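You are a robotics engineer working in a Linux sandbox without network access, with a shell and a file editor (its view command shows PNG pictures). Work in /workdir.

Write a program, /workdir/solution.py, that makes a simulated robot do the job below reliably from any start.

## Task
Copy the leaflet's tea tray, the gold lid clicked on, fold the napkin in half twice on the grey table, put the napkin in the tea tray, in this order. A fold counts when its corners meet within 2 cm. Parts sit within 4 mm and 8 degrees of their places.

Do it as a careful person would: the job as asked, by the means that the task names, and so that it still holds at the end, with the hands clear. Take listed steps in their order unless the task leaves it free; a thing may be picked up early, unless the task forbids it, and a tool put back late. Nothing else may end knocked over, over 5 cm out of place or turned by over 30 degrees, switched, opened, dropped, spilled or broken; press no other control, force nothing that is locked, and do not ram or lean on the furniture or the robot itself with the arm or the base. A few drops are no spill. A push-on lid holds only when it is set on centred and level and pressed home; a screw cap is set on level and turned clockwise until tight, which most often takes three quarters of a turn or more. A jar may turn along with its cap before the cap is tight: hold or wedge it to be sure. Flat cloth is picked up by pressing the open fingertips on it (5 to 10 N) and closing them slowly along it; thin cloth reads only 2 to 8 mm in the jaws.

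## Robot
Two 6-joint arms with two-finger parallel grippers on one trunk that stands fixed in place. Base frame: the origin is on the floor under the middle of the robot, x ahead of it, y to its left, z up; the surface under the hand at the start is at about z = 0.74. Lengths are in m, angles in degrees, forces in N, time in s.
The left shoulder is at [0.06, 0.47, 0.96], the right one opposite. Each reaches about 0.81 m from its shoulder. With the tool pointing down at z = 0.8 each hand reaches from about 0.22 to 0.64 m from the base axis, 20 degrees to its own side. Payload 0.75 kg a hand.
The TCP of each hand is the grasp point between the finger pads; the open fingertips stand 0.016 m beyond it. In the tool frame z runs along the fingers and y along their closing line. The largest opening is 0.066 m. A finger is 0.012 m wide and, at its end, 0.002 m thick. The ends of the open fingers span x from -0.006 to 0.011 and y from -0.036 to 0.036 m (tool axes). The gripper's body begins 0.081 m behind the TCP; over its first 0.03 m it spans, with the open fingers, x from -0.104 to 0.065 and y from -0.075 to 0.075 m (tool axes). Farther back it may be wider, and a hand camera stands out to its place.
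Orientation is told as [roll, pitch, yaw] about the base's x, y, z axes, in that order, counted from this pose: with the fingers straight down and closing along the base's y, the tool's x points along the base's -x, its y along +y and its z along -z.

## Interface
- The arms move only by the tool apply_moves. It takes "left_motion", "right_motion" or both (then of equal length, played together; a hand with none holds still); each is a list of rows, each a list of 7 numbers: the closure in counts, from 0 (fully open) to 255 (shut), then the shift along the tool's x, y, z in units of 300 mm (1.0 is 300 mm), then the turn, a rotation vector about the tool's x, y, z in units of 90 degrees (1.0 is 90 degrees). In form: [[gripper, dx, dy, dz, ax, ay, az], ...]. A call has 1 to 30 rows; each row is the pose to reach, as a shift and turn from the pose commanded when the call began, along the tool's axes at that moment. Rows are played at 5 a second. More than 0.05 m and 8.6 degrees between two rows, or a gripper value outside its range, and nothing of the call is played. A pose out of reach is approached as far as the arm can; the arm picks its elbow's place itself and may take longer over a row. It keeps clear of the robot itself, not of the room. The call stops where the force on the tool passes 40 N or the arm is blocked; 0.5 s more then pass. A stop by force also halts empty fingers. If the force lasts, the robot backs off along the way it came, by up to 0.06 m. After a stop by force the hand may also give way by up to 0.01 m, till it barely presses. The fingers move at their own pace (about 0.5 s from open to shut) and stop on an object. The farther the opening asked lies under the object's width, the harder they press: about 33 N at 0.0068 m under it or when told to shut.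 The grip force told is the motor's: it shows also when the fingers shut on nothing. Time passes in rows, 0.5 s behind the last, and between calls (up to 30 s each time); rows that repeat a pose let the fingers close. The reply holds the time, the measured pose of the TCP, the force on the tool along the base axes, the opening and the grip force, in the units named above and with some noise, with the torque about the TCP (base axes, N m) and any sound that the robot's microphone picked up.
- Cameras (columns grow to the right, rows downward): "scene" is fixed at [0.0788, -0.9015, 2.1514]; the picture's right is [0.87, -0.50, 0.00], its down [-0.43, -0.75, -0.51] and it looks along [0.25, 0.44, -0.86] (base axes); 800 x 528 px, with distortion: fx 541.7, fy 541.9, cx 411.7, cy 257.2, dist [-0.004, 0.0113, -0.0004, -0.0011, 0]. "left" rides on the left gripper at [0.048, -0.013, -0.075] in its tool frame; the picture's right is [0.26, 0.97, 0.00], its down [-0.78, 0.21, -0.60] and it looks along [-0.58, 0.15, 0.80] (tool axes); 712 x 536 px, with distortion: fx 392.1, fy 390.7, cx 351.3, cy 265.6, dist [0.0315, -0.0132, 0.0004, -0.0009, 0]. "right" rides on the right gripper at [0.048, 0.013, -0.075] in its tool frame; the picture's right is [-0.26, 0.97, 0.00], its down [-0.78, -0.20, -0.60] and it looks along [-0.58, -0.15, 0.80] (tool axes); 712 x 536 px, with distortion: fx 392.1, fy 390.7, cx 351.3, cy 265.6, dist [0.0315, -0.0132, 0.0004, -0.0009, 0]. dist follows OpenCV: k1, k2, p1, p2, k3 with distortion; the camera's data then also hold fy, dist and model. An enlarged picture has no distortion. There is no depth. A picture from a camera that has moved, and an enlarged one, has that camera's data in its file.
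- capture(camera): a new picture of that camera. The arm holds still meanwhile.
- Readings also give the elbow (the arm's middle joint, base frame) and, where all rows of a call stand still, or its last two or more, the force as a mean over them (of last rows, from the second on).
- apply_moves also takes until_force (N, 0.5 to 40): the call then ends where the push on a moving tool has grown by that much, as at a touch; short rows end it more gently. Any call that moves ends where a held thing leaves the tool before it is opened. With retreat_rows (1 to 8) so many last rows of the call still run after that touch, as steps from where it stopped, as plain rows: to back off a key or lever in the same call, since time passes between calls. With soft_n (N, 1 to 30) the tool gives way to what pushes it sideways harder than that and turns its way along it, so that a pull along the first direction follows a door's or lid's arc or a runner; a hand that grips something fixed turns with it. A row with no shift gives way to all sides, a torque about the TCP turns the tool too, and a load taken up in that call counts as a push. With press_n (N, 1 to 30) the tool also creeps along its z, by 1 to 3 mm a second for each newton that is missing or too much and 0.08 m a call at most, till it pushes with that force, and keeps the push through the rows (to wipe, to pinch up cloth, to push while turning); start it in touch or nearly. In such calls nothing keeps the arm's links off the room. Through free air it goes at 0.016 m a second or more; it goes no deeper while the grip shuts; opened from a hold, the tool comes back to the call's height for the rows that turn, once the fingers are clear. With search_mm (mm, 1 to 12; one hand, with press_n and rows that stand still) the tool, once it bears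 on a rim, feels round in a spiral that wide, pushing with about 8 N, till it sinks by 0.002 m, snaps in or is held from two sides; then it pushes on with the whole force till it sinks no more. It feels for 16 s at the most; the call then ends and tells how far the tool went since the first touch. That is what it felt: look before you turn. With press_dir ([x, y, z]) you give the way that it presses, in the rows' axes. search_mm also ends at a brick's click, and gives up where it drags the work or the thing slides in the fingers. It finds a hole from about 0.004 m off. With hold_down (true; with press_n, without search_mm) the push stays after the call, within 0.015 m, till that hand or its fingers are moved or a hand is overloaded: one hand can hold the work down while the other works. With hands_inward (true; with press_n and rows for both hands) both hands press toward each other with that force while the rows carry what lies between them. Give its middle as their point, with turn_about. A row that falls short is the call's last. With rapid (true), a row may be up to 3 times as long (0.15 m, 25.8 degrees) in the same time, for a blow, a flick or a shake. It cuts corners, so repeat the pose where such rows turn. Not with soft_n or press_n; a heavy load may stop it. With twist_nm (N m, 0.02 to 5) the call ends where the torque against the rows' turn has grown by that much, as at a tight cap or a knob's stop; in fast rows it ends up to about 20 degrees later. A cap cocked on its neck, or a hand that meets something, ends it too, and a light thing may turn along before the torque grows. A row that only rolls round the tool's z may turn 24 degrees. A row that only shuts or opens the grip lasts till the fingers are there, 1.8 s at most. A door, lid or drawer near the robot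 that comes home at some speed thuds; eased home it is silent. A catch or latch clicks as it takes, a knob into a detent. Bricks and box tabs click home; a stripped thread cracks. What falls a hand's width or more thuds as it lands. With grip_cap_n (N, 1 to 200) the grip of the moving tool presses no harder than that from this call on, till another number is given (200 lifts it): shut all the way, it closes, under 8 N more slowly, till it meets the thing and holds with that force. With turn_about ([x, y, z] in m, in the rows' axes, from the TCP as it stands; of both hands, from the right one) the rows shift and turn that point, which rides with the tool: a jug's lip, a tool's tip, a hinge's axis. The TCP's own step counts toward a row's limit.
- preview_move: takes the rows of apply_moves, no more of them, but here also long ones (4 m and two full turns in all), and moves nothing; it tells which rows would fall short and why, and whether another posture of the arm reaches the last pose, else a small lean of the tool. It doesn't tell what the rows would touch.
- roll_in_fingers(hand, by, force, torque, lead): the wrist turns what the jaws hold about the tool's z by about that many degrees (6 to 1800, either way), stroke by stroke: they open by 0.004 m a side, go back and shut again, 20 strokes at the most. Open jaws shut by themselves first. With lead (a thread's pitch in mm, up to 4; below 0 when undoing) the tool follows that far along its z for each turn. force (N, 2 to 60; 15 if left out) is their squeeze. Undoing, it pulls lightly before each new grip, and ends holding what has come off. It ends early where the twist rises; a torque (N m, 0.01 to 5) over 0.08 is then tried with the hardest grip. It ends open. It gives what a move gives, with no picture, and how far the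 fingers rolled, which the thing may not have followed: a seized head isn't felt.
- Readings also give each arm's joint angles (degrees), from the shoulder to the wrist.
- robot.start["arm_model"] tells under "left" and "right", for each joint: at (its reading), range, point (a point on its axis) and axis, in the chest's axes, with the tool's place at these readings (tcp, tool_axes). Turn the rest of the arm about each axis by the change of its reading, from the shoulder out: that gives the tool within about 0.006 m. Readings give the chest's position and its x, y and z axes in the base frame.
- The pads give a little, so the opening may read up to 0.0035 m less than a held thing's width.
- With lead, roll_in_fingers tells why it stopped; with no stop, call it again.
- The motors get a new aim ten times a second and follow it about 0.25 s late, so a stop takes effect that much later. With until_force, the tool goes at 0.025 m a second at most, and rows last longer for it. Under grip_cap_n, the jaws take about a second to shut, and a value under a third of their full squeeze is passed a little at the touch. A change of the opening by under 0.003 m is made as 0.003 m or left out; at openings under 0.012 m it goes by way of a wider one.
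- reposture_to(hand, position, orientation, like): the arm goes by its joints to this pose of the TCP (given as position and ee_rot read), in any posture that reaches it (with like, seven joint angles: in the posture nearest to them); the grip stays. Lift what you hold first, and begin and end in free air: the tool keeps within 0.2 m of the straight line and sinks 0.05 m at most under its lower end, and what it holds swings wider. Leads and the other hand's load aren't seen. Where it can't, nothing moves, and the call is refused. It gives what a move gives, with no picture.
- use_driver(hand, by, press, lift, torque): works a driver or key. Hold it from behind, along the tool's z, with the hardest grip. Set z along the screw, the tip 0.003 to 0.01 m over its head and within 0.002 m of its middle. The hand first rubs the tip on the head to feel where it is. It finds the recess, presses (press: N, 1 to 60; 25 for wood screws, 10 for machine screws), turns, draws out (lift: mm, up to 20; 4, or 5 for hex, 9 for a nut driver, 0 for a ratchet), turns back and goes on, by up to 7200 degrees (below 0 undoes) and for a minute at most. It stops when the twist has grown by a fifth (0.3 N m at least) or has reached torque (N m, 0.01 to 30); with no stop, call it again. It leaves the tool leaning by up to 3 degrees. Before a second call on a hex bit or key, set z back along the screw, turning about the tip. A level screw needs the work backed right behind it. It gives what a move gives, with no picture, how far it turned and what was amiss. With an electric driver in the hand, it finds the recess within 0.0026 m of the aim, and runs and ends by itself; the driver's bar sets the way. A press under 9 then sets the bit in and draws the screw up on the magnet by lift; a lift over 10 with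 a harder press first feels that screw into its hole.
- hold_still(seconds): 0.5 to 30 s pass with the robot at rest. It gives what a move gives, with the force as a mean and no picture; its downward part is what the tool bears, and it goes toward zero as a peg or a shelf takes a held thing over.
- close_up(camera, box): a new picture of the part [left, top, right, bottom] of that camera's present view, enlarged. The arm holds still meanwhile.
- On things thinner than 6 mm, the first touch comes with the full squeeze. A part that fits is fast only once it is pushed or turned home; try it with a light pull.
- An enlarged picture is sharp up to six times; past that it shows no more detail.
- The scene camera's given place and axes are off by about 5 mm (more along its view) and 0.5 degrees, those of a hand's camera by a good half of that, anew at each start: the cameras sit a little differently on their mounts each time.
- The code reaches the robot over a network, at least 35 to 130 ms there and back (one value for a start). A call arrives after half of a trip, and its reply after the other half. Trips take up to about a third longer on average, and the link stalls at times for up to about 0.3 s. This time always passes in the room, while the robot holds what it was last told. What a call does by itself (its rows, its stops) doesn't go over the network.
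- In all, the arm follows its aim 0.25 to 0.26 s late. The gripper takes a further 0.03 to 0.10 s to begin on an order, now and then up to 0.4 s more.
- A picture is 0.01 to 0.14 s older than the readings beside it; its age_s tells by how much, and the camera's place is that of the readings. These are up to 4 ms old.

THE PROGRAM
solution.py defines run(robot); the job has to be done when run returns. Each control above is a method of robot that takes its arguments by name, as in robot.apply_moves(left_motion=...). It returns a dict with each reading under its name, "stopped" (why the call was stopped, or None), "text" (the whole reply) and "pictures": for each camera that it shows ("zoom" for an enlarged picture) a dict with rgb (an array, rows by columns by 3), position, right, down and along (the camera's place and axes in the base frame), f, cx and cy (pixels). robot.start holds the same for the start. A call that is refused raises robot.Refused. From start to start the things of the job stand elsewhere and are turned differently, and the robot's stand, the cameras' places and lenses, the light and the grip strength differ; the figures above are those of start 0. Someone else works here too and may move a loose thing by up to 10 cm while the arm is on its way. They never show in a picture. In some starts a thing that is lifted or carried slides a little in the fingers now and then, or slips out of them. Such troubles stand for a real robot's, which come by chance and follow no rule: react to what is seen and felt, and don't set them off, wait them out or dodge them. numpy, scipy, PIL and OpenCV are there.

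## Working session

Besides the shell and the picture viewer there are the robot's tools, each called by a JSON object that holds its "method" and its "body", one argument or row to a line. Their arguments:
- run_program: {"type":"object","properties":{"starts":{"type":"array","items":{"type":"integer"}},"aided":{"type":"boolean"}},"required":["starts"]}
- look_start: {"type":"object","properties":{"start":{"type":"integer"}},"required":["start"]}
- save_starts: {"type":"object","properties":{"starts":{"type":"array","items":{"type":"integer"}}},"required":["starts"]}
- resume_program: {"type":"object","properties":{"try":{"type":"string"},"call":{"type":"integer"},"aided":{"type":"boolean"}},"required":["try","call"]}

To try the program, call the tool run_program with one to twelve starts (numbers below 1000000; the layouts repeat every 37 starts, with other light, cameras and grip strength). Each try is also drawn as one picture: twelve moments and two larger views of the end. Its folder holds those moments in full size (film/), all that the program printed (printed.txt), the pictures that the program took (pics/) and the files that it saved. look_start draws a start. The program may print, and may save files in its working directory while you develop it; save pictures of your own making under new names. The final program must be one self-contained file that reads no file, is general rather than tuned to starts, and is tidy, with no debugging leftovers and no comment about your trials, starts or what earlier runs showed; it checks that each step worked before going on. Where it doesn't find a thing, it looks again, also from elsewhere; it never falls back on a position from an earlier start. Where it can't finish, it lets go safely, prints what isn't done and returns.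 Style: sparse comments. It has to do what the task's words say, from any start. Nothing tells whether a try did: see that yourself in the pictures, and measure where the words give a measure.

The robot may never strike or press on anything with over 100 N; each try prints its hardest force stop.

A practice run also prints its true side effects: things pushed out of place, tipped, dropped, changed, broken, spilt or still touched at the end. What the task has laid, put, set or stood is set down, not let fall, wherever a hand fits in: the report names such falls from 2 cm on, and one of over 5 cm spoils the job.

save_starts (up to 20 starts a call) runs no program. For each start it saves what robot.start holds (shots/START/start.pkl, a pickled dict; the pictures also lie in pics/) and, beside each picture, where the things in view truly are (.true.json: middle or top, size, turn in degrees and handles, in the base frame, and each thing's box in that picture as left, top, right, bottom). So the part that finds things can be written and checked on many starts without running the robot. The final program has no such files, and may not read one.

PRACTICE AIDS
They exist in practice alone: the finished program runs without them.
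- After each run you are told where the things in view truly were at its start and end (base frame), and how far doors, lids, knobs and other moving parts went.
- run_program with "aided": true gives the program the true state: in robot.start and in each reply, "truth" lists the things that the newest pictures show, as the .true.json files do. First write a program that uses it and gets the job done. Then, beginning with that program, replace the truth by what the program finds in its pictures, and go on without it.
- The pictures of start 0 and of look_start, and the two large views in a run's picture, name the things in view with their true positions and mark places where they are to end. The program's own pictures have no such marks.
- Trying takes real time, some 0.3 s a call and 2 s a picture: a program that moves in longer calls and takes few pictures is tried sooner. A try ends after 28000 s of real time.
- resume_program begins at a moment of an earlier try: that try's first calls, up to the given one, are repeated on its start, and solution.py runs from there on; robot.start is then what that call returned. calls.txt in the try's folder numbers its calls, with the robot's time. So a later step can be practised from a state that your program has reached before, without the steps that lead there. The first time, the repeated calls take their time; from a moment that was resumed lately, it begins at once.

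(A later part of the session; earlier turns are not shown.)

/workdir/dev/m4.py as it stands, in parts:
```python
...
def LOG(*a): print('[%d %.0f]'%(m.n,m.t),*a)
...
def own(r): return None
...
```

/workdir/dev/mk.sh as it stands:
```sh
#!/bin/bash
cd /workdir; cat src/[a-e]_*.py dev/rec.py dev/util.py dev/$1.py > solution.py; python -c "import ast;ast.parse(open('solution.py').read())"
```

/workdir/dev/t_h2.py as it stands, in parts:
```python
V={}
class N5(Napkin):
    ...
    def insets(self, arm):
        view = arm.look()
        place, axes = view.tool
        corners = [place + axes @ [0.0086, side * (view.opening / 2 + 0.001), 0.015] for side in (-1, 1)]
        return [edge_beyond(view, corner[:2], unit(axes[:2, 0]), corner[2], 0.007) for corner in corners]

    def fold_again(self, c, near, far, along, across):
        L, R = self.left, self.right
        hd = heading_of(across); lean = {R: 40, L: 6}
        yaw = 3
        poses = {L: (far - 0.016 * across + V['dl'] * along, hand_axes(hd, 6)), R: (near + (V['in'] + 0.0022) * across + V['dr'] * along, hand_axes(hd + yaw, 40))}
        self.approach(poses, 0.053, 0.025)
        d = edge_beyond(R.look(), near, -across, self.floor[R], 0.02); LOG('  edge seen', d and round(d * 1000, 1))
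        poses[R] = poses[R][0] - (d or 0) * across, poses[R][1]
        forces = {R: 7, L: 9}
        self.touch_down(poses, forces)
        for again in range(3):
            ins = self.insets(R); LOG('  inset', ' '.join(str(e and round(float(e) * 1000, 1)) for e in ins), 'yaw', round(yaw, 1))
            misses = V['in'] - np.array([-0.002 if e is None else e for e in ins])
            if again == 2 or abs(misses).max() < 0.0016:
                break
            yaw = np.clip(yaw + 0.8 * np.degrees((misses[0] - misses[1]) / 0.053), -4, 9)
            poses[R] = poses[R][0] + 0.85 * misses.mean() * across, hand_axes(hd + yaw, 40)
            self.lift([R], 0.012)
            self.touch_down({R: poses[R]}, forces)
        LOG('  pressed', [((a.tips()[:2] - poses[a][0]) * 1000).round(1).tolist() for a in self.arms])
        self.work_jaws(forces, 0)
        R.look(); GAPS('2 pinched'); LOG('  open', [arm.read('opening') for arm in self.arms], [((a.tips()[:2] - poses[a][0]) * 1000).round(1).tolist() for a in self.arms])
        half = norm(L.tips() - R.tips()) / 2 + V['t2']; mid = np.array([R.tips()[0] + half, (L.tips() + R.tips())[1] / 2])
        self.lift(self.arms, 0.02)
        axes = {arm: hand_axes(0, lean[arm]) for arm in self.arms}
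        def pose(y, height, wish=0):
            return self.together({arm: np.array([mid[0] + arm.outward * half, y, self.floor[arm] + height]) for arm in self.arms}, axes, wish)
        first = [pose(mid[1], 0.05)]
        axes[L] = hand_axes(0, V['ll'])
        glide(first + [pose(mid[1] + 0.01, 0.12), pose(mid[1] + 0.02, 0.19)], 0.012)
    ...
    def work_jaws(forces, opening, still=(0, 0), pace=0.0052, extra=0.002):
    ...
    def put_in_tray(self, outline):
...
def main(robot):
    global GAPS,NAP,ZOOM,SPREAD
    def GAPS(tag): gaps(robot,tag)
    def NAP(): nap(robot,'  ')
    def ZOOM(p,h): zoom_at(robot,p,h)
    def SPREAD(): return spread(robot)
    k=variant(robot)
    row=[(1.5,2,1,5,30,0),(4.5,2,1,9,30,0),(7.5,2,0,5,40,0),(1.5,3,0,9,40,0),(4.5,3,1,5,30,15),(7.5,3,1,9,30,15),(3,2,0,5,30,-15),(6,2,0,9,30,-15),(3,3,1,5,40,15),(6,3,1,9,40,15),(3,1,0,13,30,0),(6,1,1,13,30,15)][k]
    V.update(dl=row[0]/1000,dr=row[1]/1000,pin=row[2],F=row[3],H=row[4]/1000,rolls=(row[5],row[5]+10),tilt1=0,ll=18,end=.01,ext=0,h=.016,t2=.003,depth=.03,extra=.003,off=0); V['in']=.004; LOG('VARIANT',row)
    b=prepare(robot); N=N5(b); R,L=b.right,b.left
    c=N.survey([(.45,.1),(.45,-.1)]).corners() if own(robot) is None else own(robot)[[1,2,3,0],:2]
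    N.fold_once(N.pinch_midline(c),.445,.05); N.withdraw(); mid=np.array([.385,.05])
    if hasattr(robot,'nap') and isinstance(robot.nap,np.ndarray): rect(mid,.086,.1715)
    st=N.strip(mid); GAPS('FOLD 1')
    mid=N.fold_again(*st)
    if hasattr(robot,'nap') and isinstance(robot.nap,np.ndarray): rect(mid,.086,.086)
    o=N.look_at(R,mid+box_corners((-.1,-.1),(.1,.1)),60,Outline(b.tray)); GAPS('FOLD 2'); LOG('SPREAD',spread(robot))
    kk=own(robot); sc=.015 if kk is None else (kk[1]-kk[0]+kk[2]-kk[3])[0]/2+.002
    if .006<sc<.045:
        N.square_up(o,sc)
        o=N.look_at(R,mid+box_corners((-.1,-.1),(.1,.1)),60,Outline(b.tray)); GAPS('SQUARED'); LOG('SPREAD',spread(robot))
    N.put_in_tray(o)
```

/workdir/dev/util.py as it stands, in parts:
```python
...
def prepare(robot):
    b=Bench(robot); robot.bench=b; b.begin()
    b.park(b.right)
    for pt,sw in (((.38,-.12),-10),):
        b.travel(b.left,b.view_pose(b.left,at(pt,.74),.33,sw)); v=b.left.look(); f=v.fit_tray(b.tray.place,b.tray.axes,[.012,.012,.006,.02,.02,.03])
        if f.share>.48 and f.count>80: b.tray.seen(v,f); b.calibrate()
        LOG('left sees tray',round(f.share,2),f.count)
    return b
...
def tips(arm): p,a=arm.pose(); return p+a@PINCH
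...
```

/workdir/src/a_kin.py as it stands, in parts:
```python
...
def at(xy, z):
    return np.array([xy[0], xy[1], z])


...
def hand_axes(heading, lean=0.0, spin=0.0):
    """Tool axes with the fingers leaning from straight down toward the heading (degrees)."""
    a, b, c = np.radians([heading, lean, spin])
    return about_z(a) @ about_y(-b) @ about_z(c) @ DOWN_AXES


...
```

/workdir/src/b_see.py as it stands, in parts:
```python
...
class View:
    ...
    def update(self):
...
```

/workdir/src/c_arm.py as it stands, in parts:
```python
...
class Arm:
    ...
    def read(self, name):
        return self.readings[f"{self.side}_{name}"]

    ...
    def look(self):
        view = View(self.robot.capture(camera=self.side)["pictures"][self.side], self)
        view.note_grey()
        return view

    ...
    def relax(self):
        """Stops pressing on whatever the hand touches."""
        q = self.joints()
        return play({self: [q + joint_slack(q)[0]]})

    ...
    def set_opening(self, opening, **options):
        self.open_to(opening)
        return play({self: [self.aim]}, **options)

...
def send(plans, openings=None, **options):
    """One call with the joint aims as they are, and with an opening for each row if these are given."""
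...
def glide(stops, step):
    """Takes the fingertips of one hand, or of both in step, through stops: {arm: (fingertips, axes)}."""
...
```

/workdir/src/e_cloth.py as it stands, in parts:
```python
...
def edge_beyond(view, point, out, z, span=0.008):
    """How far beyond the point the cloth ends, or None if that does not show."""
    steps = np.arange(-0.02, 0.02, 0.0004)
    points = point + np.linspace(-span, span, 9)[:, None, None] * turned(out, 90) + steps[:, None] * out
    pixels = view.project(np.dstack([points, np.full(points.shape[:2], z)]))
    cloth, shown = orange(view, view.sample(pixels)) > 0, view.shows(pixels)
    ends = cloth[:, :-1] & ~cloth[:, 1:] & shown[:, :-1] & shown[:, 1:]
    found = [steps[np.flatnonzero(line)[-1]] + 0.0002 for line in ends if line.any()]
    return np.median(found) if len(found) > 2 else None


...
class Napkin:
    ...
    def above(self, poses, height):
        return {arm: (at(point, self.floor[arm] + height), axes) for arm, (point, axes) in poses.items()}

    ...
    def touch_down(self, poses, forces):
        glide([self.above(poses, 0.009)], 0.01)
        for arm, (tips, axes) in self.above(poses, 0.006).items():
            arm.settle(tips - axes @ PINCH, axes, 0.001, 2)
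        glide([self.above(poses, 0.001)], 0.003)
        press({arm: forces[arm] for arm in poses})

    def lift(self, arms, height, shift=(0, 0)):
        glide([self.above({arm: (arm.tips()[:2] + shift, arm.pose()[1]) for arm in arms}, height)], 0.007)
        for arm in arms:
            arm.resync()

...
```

```bash
cd /workdir; cat dev/g.sh; dev/g.sh 041 "VARIANT|FOLD 1|2 pinched|2 hang0|2 laid|FOLD 2|SQUARED|3 pinched|3 lifted|3 drawn|3 laid|END GAPS" 110
```

```text
#!/bin/bash
# g.sh run regex
for d in /workdir/runs/$1_start*; do echo "== ${d##*start} $(grep -h VARIANT $d/log.txt | sed 's/.*VARIANT//')"; grep -E "$2" $d/log.txt | sed -E 's/ open [0-9.]+ top 0\./ ^/; s/^\[[0-9]+ [0-9]+\] +//; s/GAPS //; s/, /,/g; s/\.0\b//g' | cut -c1-${3:-110}; done
== 12  (1.5, 2, 1, 5, 30, 0)
VARIANT (1.5,2,1,5,30,0)
FOLD 1 [[6,-7,0],[8,-8,0],[-13,-343,0],[-11,-344,0]] ^756
2 pinched [[5,-3,0],[4,-1,0],[-17,-303,0],[-18,-301,0]] ^779
2 hang0 [[11,-2,-6],[0,2,-7],[10,-26,1],[-1,-22,0]] ^948
2 laid [[17,4,-1],[5,15,0],[9,-12,-1],[-3,-1,0]] ^777
FOLD 2 [[16,4,0],[4,16,0],[9,-13,0],[-3,-1,0]] ^777
3 pinched [[20,20,1],[5,16,0],[10,5,0],[-5,1,-1]] ^79
3 lifted [[22,17,1],[4,15,0],[6,4,0],[-12,2,-1]] ^812
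3 drawn [[22,16,1],[5,15,0],[5,4,0],[-12,3,-1]] ^804
3 laid [[24,15,1],[6,14,0],[2,7,-1],[-16,6,-2]] ^795
END [[24,14,1],[6,14,0],[2,5,-1],[-16,5,-2]] ^774
== 123  (1.5, 3, 0, 9, 40, 0)
VARIANT (1.5,3,0,9,40,0)
FOLD 1 [[5,-8,0],[8,-7,0],[-7,-344,0],[-4,-343,0]] ^755
2 pinched [[5,-7,0],[3,-7,0],[-6,-311,0],[-8,-311,0]] ^774
2 hang0 [[8,-1,0],[7,14,-17],[10,-39,19],[9,-24,2]] ^945
2 laid [[9,-5,-1],[-22,10,1],[32,-19,-2],[1,-4,0]] ^774
FOLD 2 [[8,-5,-1],[-22,10,1],[31,-19,-2],[1,-4,0]] ^775
SQUARED [[5,-7,-1],[-22,10,1],[27,-21,-2],[0,-4,0]] ^776
3 pinched [[5,-6,-1],[-22,10,1],[28,-20,-2],[1,-4,0]] ^779
3 lifted [[10,6,0],[-22,8,0],[33,4,0],[1,6,0]] ^806
3 drawn [[9,6,0],[-22,7,0],[33,6,0],[2,7,0]] ^808
3 laid [[9,5,0],[-18,7,0],[28,10,0],[1,12,0]] ^787
END [[10,4,0],[-17,7,0],[29,8,0],[2,11,0]] ^782
== 160  (4.5, 3, 1, 5, 30, 15)
VARIANT (4.5,3,1,5,30,15)
FOLD 1 [[3,-8,-1],[8,-9,0],[-12,-343,-1],[-7,-344,0]] ^755
2 pinched [[2,-7,0],[3,-7,0],[-26,-304,0],[-25,-304,0]] ^776
2 hang0 [[0,-1,7],[5,16,-18],[17,-62,26],[22,-45,1]] ^945
2 laid [[0,-8,-1],[-3,30,0],[5,-39,-1],[2,-1,0]] ^778
FOLD 2 [[1,-8,-1],[-3,30,0],[6,-39,-1],[2,-1,0]] ^776
SQUARED [[1,-8,-1],[-3,30,0],[6,-39,-1],[2,-1,0]] ^776
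3 pinched [[2,-2,0],[-3,29,0],[8,-32,-1],[3,-1,-1]] ^771
3 lifted [[7,10,-1],[-3,29,1],[12,-20,-3],[2,-1,-1]] ^786
3 drawn [[13,18,0],[2,29,0],[13,-12,-1],[2,-1,-1]] ^783
3 laid [[21,26,1],[6,27,0],[16,-1,0],[1,0,-1]] ^777
END [[22,25,1],[6,27,0],[17,-2,0],[1,0,-1]] ^776
== 197  (7.5, 3, 1, 9, 30, 15)
VARIANT (7.5,3,1,9,30,15)
FOLD 1 [[5,-8,0],[6,-9,0],[-11,-343,0],[-10,-344,0]] ^755
2 pinched [[2,-11,-1],[4,-4,0],[-10,-306,-1],[-8,-299,0]] ^768
2 hang0 [[13,-1,-9],[1,1,-7],[20,-35,-3],[8,-33,-1]] ^944
2 laid [[12,4,-1],[4,14,0],[20,-11,-1],[12,-1,0]] ^783
FOLD 2 [[14,4,0],[4,13,0],[21,-10,0],[11,-1,0]] ^764
SQUARED [[12,2,0],[5,13,0],[19,-12,0],[12,-1,0]] ^762
3 pinched [[12,9,0],[4,14,0],[19,-5,0],[11,0,0]] ^798
3 lifted [[14,9,-1],[5,13,0],[19,-3,-1],[10,1,0]] ^819
3 drawn [[15,9,-1],[6,13,0],[17,-1,-2],[8,3,-1]] ^812
3 laid [[15,9,-2],[7,9,0],[10,6,-3],[2,6,-1]] ^802
END [[15,8,-2],[7,9,1],[10,4,-3],[2,5,0]] ^774
== 234  (3, 2, 0, 5, 30, -15)
VARIANT (3,2,0,5,30,-15)
FOLD 1 [[4,-6,0],[4,-6,0],[-21,-343,0],[-21,-343,0]] ^754
2 pinched [[5,-3,-1],[3,-6,0],[-33,-294,-1],[-35,-297,0]] ^777
2 hang0 [[3,-2,2],[2,14,-4],[7,-44,2],[6,-28,-4]] ^946
2 laid [[4,-5,0],[5,17,0],[6,-21,0],[7,1,0]] ^776
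FOLD 2 [[5,-5,0],[5,17,0],[7,-22,0],[7,0,0]] ^769
SQUARED [[5,-5,0],[5,17,0],[7,-22,0],[7,0,0]] ^769
3 pinched [[7,-3,-1],[3,16,0],[10,-18,-1],[6,1,0]] ^764
3 lifted [[11,3,-1],[2,15,0],[16,-10,-1],[7,2,0]] ^785
3 drawn [[11,5,-1],[2,13,0],[16,-6,-1],[7,2,0]] ^786
3 laid [[16,15,0],[2,6,0],[21,10,0],[7,1,0]] ^781
END [[17,14,0],[2,7,0],[22,9,0],[7,2,0]] ^767
== 271  (6, 2, 0, 9, 30, -15)
VARIANT (6,2,0,9,30,-15)
FOLD 1 [[5,-8,0],[7,-7,0],[-3,-344,0],[-1,-343,0]] ^756
2 pinched [[-1,-18,0],[4,-3,0],[-15,-324,0],[-10,-309,0]] ^775
2 hang0 [[-16,-11,3],[13,34,-9],[-10,-55,19],[19,-10,7]] ^949
2 laid [[-23,-4,-1],[-8,23,0],[-8,-31,-1],[7,-4,0]] ^796
FOLD 2 [[-23,-3,-1],[-7,22,0],[-10,-30,-1],[6,-5,0]] ^78
3 pinched [[-23,-4,-1],[-8,22,0],[-8,-30,-1],[7,-4,0]] ^774
3 lifted [[-22,0,-1],[-8,21,0],[-7,-26,-1],[7,-5,0]] ^796
3 drawn [[-22,-1,-1],[-8,21,0],[-7,-26,-1],[7,-4,0]] ^799
3 laid [[-21,1,-1],[-6,18,0],[-7,-18,-2],[8,-1,-1]] ^789
END [[-21,2,-1],[-6,18,0],[-7,-17,-2],[8,-1,-1]] ^781
== 308  (3, 3, 1, 5, 40, 15)
VARIANT (3,3,1,5,40,15)
FOLD 1 [[3,-7,-1],[5,-7,0],[-13,-344,-1],[-11,-344,0]] ^754
2 pinched [[2,-7,-1],[3,-3,0],[-6,-305,-1],[-5,-301,0]] ^773
2 hang0 [[11,-13,-1],[11,-2,-13],[4,-14,14],[4,-3,2]] ^947
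2 laid [[15,-3,0],[-1,2,0],[26,-10,0],[10,-5,0]] ^766
FOLD 2 [[15,-3,0],[-1,2,0],[27,-9,0],[11,-4,0]] ^77
SQUARED [[10,-6,1],[-1,2,0],[22,-13,0],[11,-5,-1]] ^77
3 pinched [[11,-3,0],[-1,2,0],[23,-10,-1],[11,-5,-1]] ^772
3 lifted [[14,4,-1],[-1,2,0],[26,-3,-1],[11,-5,0]] ^8
3 drawn [[13,7,-1],[-1,2,1],[25,1,-2],[11,-4,0]] ^796
3 laid [[13,9,-1],[1,1,0],[22,6,-2],[10,-2,-1]] ^783
END [[14,7,-1],[1,1,0],[23,4,-2],[10,-2,-1]] ^783
== 345  (6, 3, 1, 9, 40, 15)
VARIANT (6,3,1,9,40,15)
FOLD 1 [[4,-6,0],[6,-6,0],[-6,-344,0],[-4,-344,0]] ^755
2 pinched [[10,0,0],[3,-2,0],[-8,-302,0],[-15,-304,0]] ^767
2 hang0 [[5,-1,0],[-7,4,0],[18,-38,-1],[6,-33,-1]] ^944
2 laid [[4,-2,-1],[-10,3,0],[24,-4,-1],[10,1,0]] ^786
FOLD 2 [[4,-1,-1],[-10,3,0],[24,-3,-1],[10,1,0]] ^776
SQUARED [[6,-1,-1],[-10,3,0],[26,-3,-1],[10,1,0]] ^774
3 pinched [[8,2,0],[-10,2,0],[29,1,0],[11,1,0]] ^769
3 lifted [[13,8,-1],[-10,2,0],[34,8,-1],[11,2,0]] ^797
3 drawn [[12,13,-1],[-10,2,0],[33,13,-1],[11,2,0]] ^794
3 laid [[19,23,1],[-6,0,0],[35,24,0],[10,1,-1]] ^773
END [[22,20,1],[-6,0,0],[38,21,0],[10,1,-1]] ^771
== 382  (3, 1, 0, 13, 30, 0)
VARIANT (3,1,0,13,30,0)
FOLD 1 [[4,-7,0],[5,-8,0],[-15,-343,0],[-14,-344,0]] ^754
2 pinched [[1,-9,-1],[5,-7,0],[-17,-303,-1],[-13,-301,0]] ^774
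2 hang0 [[15,1,-10],[9,1,-18],[9,-27,6],[3,-27,-2]] ^953
2 laid [[16,5,0],[8,18,0],[12,-12,0],[4,1,0]] ^785
FOLD 2 [[16,5,0],[8,18,0],[12,-12,0],[4,1,0]] ^765
SQUARED [[16,5,0],[8,18,0],[12,-12,0],[4,1,0]] ^765
3 pinched [[16,13,0],[9,18,0],[9,-2,-1],[2,3,-1]] ^78
3 lifted [[19,15,0],[9,18,0],[3,5,-1],[-7,8,-1]] ^809
3 drawn [[21,17,0],[10,17,0],[5,8,-1],[-6,8,-1]] ^813
3 laid [[26,21,0],[11,17,0],[6,16,-1],[-9,12,-1]] ^805
END [[29,33,1],[11,17,0],[9,28,0],[-9,12,-1]] ^785
== 419  (6, 1, 1, 13, 30, 15)
VARIANT (6,1,1,13,30,15)
FOLD 1 [[3,-8,-1],[8,-7,0],[-8,-344,-1],[-3,-343,0]] ^755
2 pinched [[1,-11,-1],[5,-3,0],[-15,-308,-1],[-11,-300,0]] ^776
2 hang0 [[12,-4,2],[-8,2,1],[19,-17,2],[-1,-11,1]] ^949
2 laid [[11,-13,1],[-12,11,1],[22,-25,-1],[-1,-1,-1]] ^782
FOLD 2 [[11,-11,0],[-13,10,1],[23,-22,-1],[-1,-1,0]] ^784
SQUARED [[12,-8,1],[-13,11,1],[24,-21,-1],[-1,-2,-1]] ^779
3 pinched [[13,-6,0],[-13,11,0],[26,-19,0],[0,-2,0]] ^785
3 lifted [[13,-6,0],[-13,10,0],[26,-17,0],[0,-1,0]] ^801
3 drawn [[14,-2,0],[-15,7,0],[30,-9,0],[1,0,0]] ^798
3 laid [[14,-1,1],[-16,3,0],[27,-2,0],[-3,2,-1]] ^784
END [[15,0,1],[-16,4,0],[28,-2,0],[-3,2,-1]] ^78
== 49  (4.5, 2, 1, 9, 30, 0)
VARIANT (4.5,2,1,9,30,0)
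FOLD 1 [[5,-7,-1],[6,-7,0],[-11,-344,-1],[-10,-344,0]] ^754
2 pinched [[3,-3,-1],[2,-3,0],[-16,-305,-1],[-17,-305,0]] ^776
2 hang0 [[14,-3,-1],[-4,7,-3],[15,-53,-4],[-3,-43,-6]] ^943
2 laid [[18,-2,0],[-6,4,1],[13,-7,-1],[-11,-1,0]] ^779
FOLD 2 [[19,0,0],[-6,4,0],[15,-5,-1],[-10,-1,-1]] ^772
3 pinched [[20,5,2],[-6,5,1],[16,0,0],[-10,0,-1]] ^784
3 lifted [[25,15,2],[-5,5,1],[19,10,0],[-11,0,-1]] ^807
3 drawn [[26,17,2],[-5,6,1],[19,11,0],[-12,0,-1]] ^799
3 laid [[32,22,2],[-3,6,1],[21,19,0],[-14,3,-1]] ^792
END [[32,21,2],[-2,6,1],[21,18,0],[-13,3,-1]] ^778
== 86  (7.5, 2, 0, 5, 40, 0)
VARIANT (7.5,2,0,5,40,0)
FOLD 1 [[6,-6,0],[7,-6,0],[-14,-343,0],[-13,-343,0]] ^755
2 pinched [[6,-7,0],[2,1,-1],[-19,-311,1],[-23,-303,0]] ^761
2 hang0 [[10,1,2],[-8,10,-2],[-5,-21,1],[-23,-12,-3]] ^945
2 laid [[11,-5,-1],[-5,11,0],[-5,-12,-2],[-21,4,-1]] ^776
FOLD 2 [[11,-5,-1],[-5,11,0],[-5,-12,-2],[-21,4,-1]] ^773
3 pinched [[13,0,0],[-5,11,0],[-2,-8,-1],[-20,3,-1]] ^772
3 lifted [[13,0,0],[-5,11,0],[1,-2,-2],[-17,9,-2]] ^794
3 drawn [[12,3,0],[-7,9,0],[1,0,-2],[-18,6,-2]] ^805
3 laid [[13,4,0],[-6,9,0],[3,8,-2],[-16,13,-2]] ^787
END [[13,3,0],[-6,9,0],[3,7,-2],[-16,13,-2]] ^773
```

```bash
cd /workdir; python - <<'E'
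s=open('dev/t_h2.py').read()
old=s[s.index("        self.touch_down(poses, forces)\n        for again in range(3):"):s.index("        R.look(); GAPS('2 pinched')")]
new='''        mode = V['mode']
        if mode == 'B':
            self.touch_down({L: poses[L]}, forces)
            self.work_jaws({L: 9}, 0)
            self.lift([L], V['lift'], -0.002 * across)
            R.look(); GAPS('2 L up')
            forces = {R: 7}
        self.touch_down({arm: poses[arm] for arm in forces}, forces)
        for again in range(3):
            ins = self.insets(R); LOG('  inset', ' '.join(str(e and round(float(e) * 1000, 1)) for e in ins), 'yaw', round(yaw, 1))
            misses = V['in'] - np.array([-0.002 if e is None else e for e in ins])
            if again == 2 or abs(misses).max() < 0.0016 or mode in 'AB':
                break
            yaw = np.clip(yaw + 0.8 * np.degrees((misses[0] - misses[1]) / 0.053), -4, 9)
            poses[R] = poses[R][0] + 0.85 * misses.mean() * across, hand_axes(hd + yaw, 40)
            self.lift([R], 0.012)
            self.touch_down({R: poses[R]}, forces)
        LOG('  pressed', [((a.tips()[:2] - poses[a][0]) * 1000).round(1).tolist() for a in self.arms])
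        if mode == 'D':
            self.work_jaws(forces, 0.042)
            R.look()
            self.lift([R], 0.008)
            poses[R] = poses[R][0] + V['more'] * across, poses[R][1]
            self.touch_down({R: poses[R]}, forces)
            R.look()
        self.work_jaws(forces, 0)
        if mode == 'C':
            R.look(); GAPS('2 first')
            R.relax(); R.set_opening(0.026)
            self.lift([R], 0.005)
            R.look()
            poses[R] = poses[R][0] + V['more'] * across, poses[R][1]
            glide([self.above({R: poses[R]}, 0.004)], 0.005)
            R.look()
            send({R: [R.aim] * 3}, [0.02, 0.014, 0])
'''
s=s.replace(old,new)
old=s[s.index("    row=[("):s.index("    b=prepare(robot)")]
new='''    row=[('A',11,0,0),('A',15,0,0),('A',20,0,0),('B',12,0,15),('B',16,0,30),('B',22,0,30),('C',4,12,0),('C',4,16,0),('C',4,22,0),('D',4,9,0),('D',4,13,0),('D',4,18,0)][k]
    V.update(mode=row[0],more=row[2]/1000,lift=row[3]/1000,dl=.003,dr=.001,F=9,H=.03,rolls=(0,10),tilt1=0,ll=18,end=.01,ext=0,h=.016,t2=.0015,depth=.03,extra=.003,off=0); V['in']=row[1]/1000; LOG('VARIANT',row)
'''
s=s.replace(old,new)
old=s[s.index("    kk=own(robot); sc="):s.index("    N.put_in_tray(o)")]
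s=s.replace(old,"    ZOOM(at(mid,.75),.12)\n")
s=s.replace("steps = np.arange(-0.02","steps = np.arange(-0.02")
open('dev/t_i2.py','w').write(s)
E
K=3 python dev/m4.py 49 t_i2 2>&1 | tail -15; K=7 python dev/m4.py 49 t_i2 2>&1 | tail -8;  K=11 python dev/m4.py 49 t_i2 2>&1 | tail -8; dev/mk.sh t_i2
```

```text
[67 140]   open [0.002, 0.002] [[-11.6, 9.4], [-4.1, -11.1]]
[71 151] 2 hang0 [[450.0, 72.0, 929.0], [308.0, 72.0, 929.0]] [18, 40]
[71 151]   open [0.002, 0.002] 0
[74 163] 2 laid [[450.0, 10.0, 755.0], [308.0, 10.0, 755.0]] [18, 40]
[74 163]   tilts 44 8
[81 183] FOLD 2 [[417.0, 331.0, 935.0], [382.0, -51.0, 1026.0]] [0, -2]
[81 183] SPREAD None
[88 195] PINCH 3 0.002 inner moved [ 0.6 -2. ]
[89 195] 3 pinched [[417.0, 331.0, 935.0], [372.0, 9.0, 741.0]] [0, 18]
[92 198] 3 lifted [[417.0, 331.0, 935.0], [372.0, -1.0, 767.0]] [0, 18]
[94 201] 3 drawn [[417.0, 331.0, 935.0], [407.0, -104.0, 770.0]] [0, 8]
[96 208] 3 laid [[417.0, 331.0, 935.0], [408.0, -359.0, 760.0]] [0, 8]
[99 214] END [[417.0, 331.0, 935.0], [408.0, -449.0, 920.0]] [0, 8]
[99 214] SPREAD END None
real 19.140610694885254 sim 213.8 calls 99
[96 206] PINCH 3 0.002 inner moved [ 0.7 -1.4]
[97 206] 3 pinched [[417.0, 331.0, 935.0], [379.0, 9.0, 741.0]] [0, 18]
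[100 209] 3 lifted [[417.0, 331.0, 935.0], [379.0, -1.0, 767.0]] [0, 18]
[102 212] 3 drawn [[417.0, 331.0, 935.0], [407.0, -104.0, 770.0]] [0, 8]
[104 219] 3 laid [[417.0, 331.0, 935.0], [408.0, -359.0, 760.0]] [0, 8]
[107 225] END [[417.0, 331.0, 935.0], [408.0, -449.0, 920.0]] [0, 8]
[107 225] SPREAD END None
real 19.13199782371521 sim 225.00000000000003 calls 107
[96 209] PINCH 3 0.002 inner moved [ 0.7 -1.4]
[97 209] 3 pinched [[417.0, 331.0, 935.0], [379.0, 9.0, 741.0]] [0, 18]
[100 212] 3 lifted [[417.0, 331.0, 935.0], [379.0, -1.0, 767.0]] [0, 18]
[102 215] 3 drawn [[417.0, 331.0, 935.0], [407.0, -104.0, 770.0]] [0, 8]
[104 222] 3 laid [[417.0, 331.0, 935.0], [408.0, -359.0, 760.0]] [0, 8]
[107 228] END [[417.0, 331.0, 935.0], [408.0, -449.0, 920.0]] [0, 8]
[107 228] SPREAD END None
real 20.19209885597229 sim 227.8 calls 107
```

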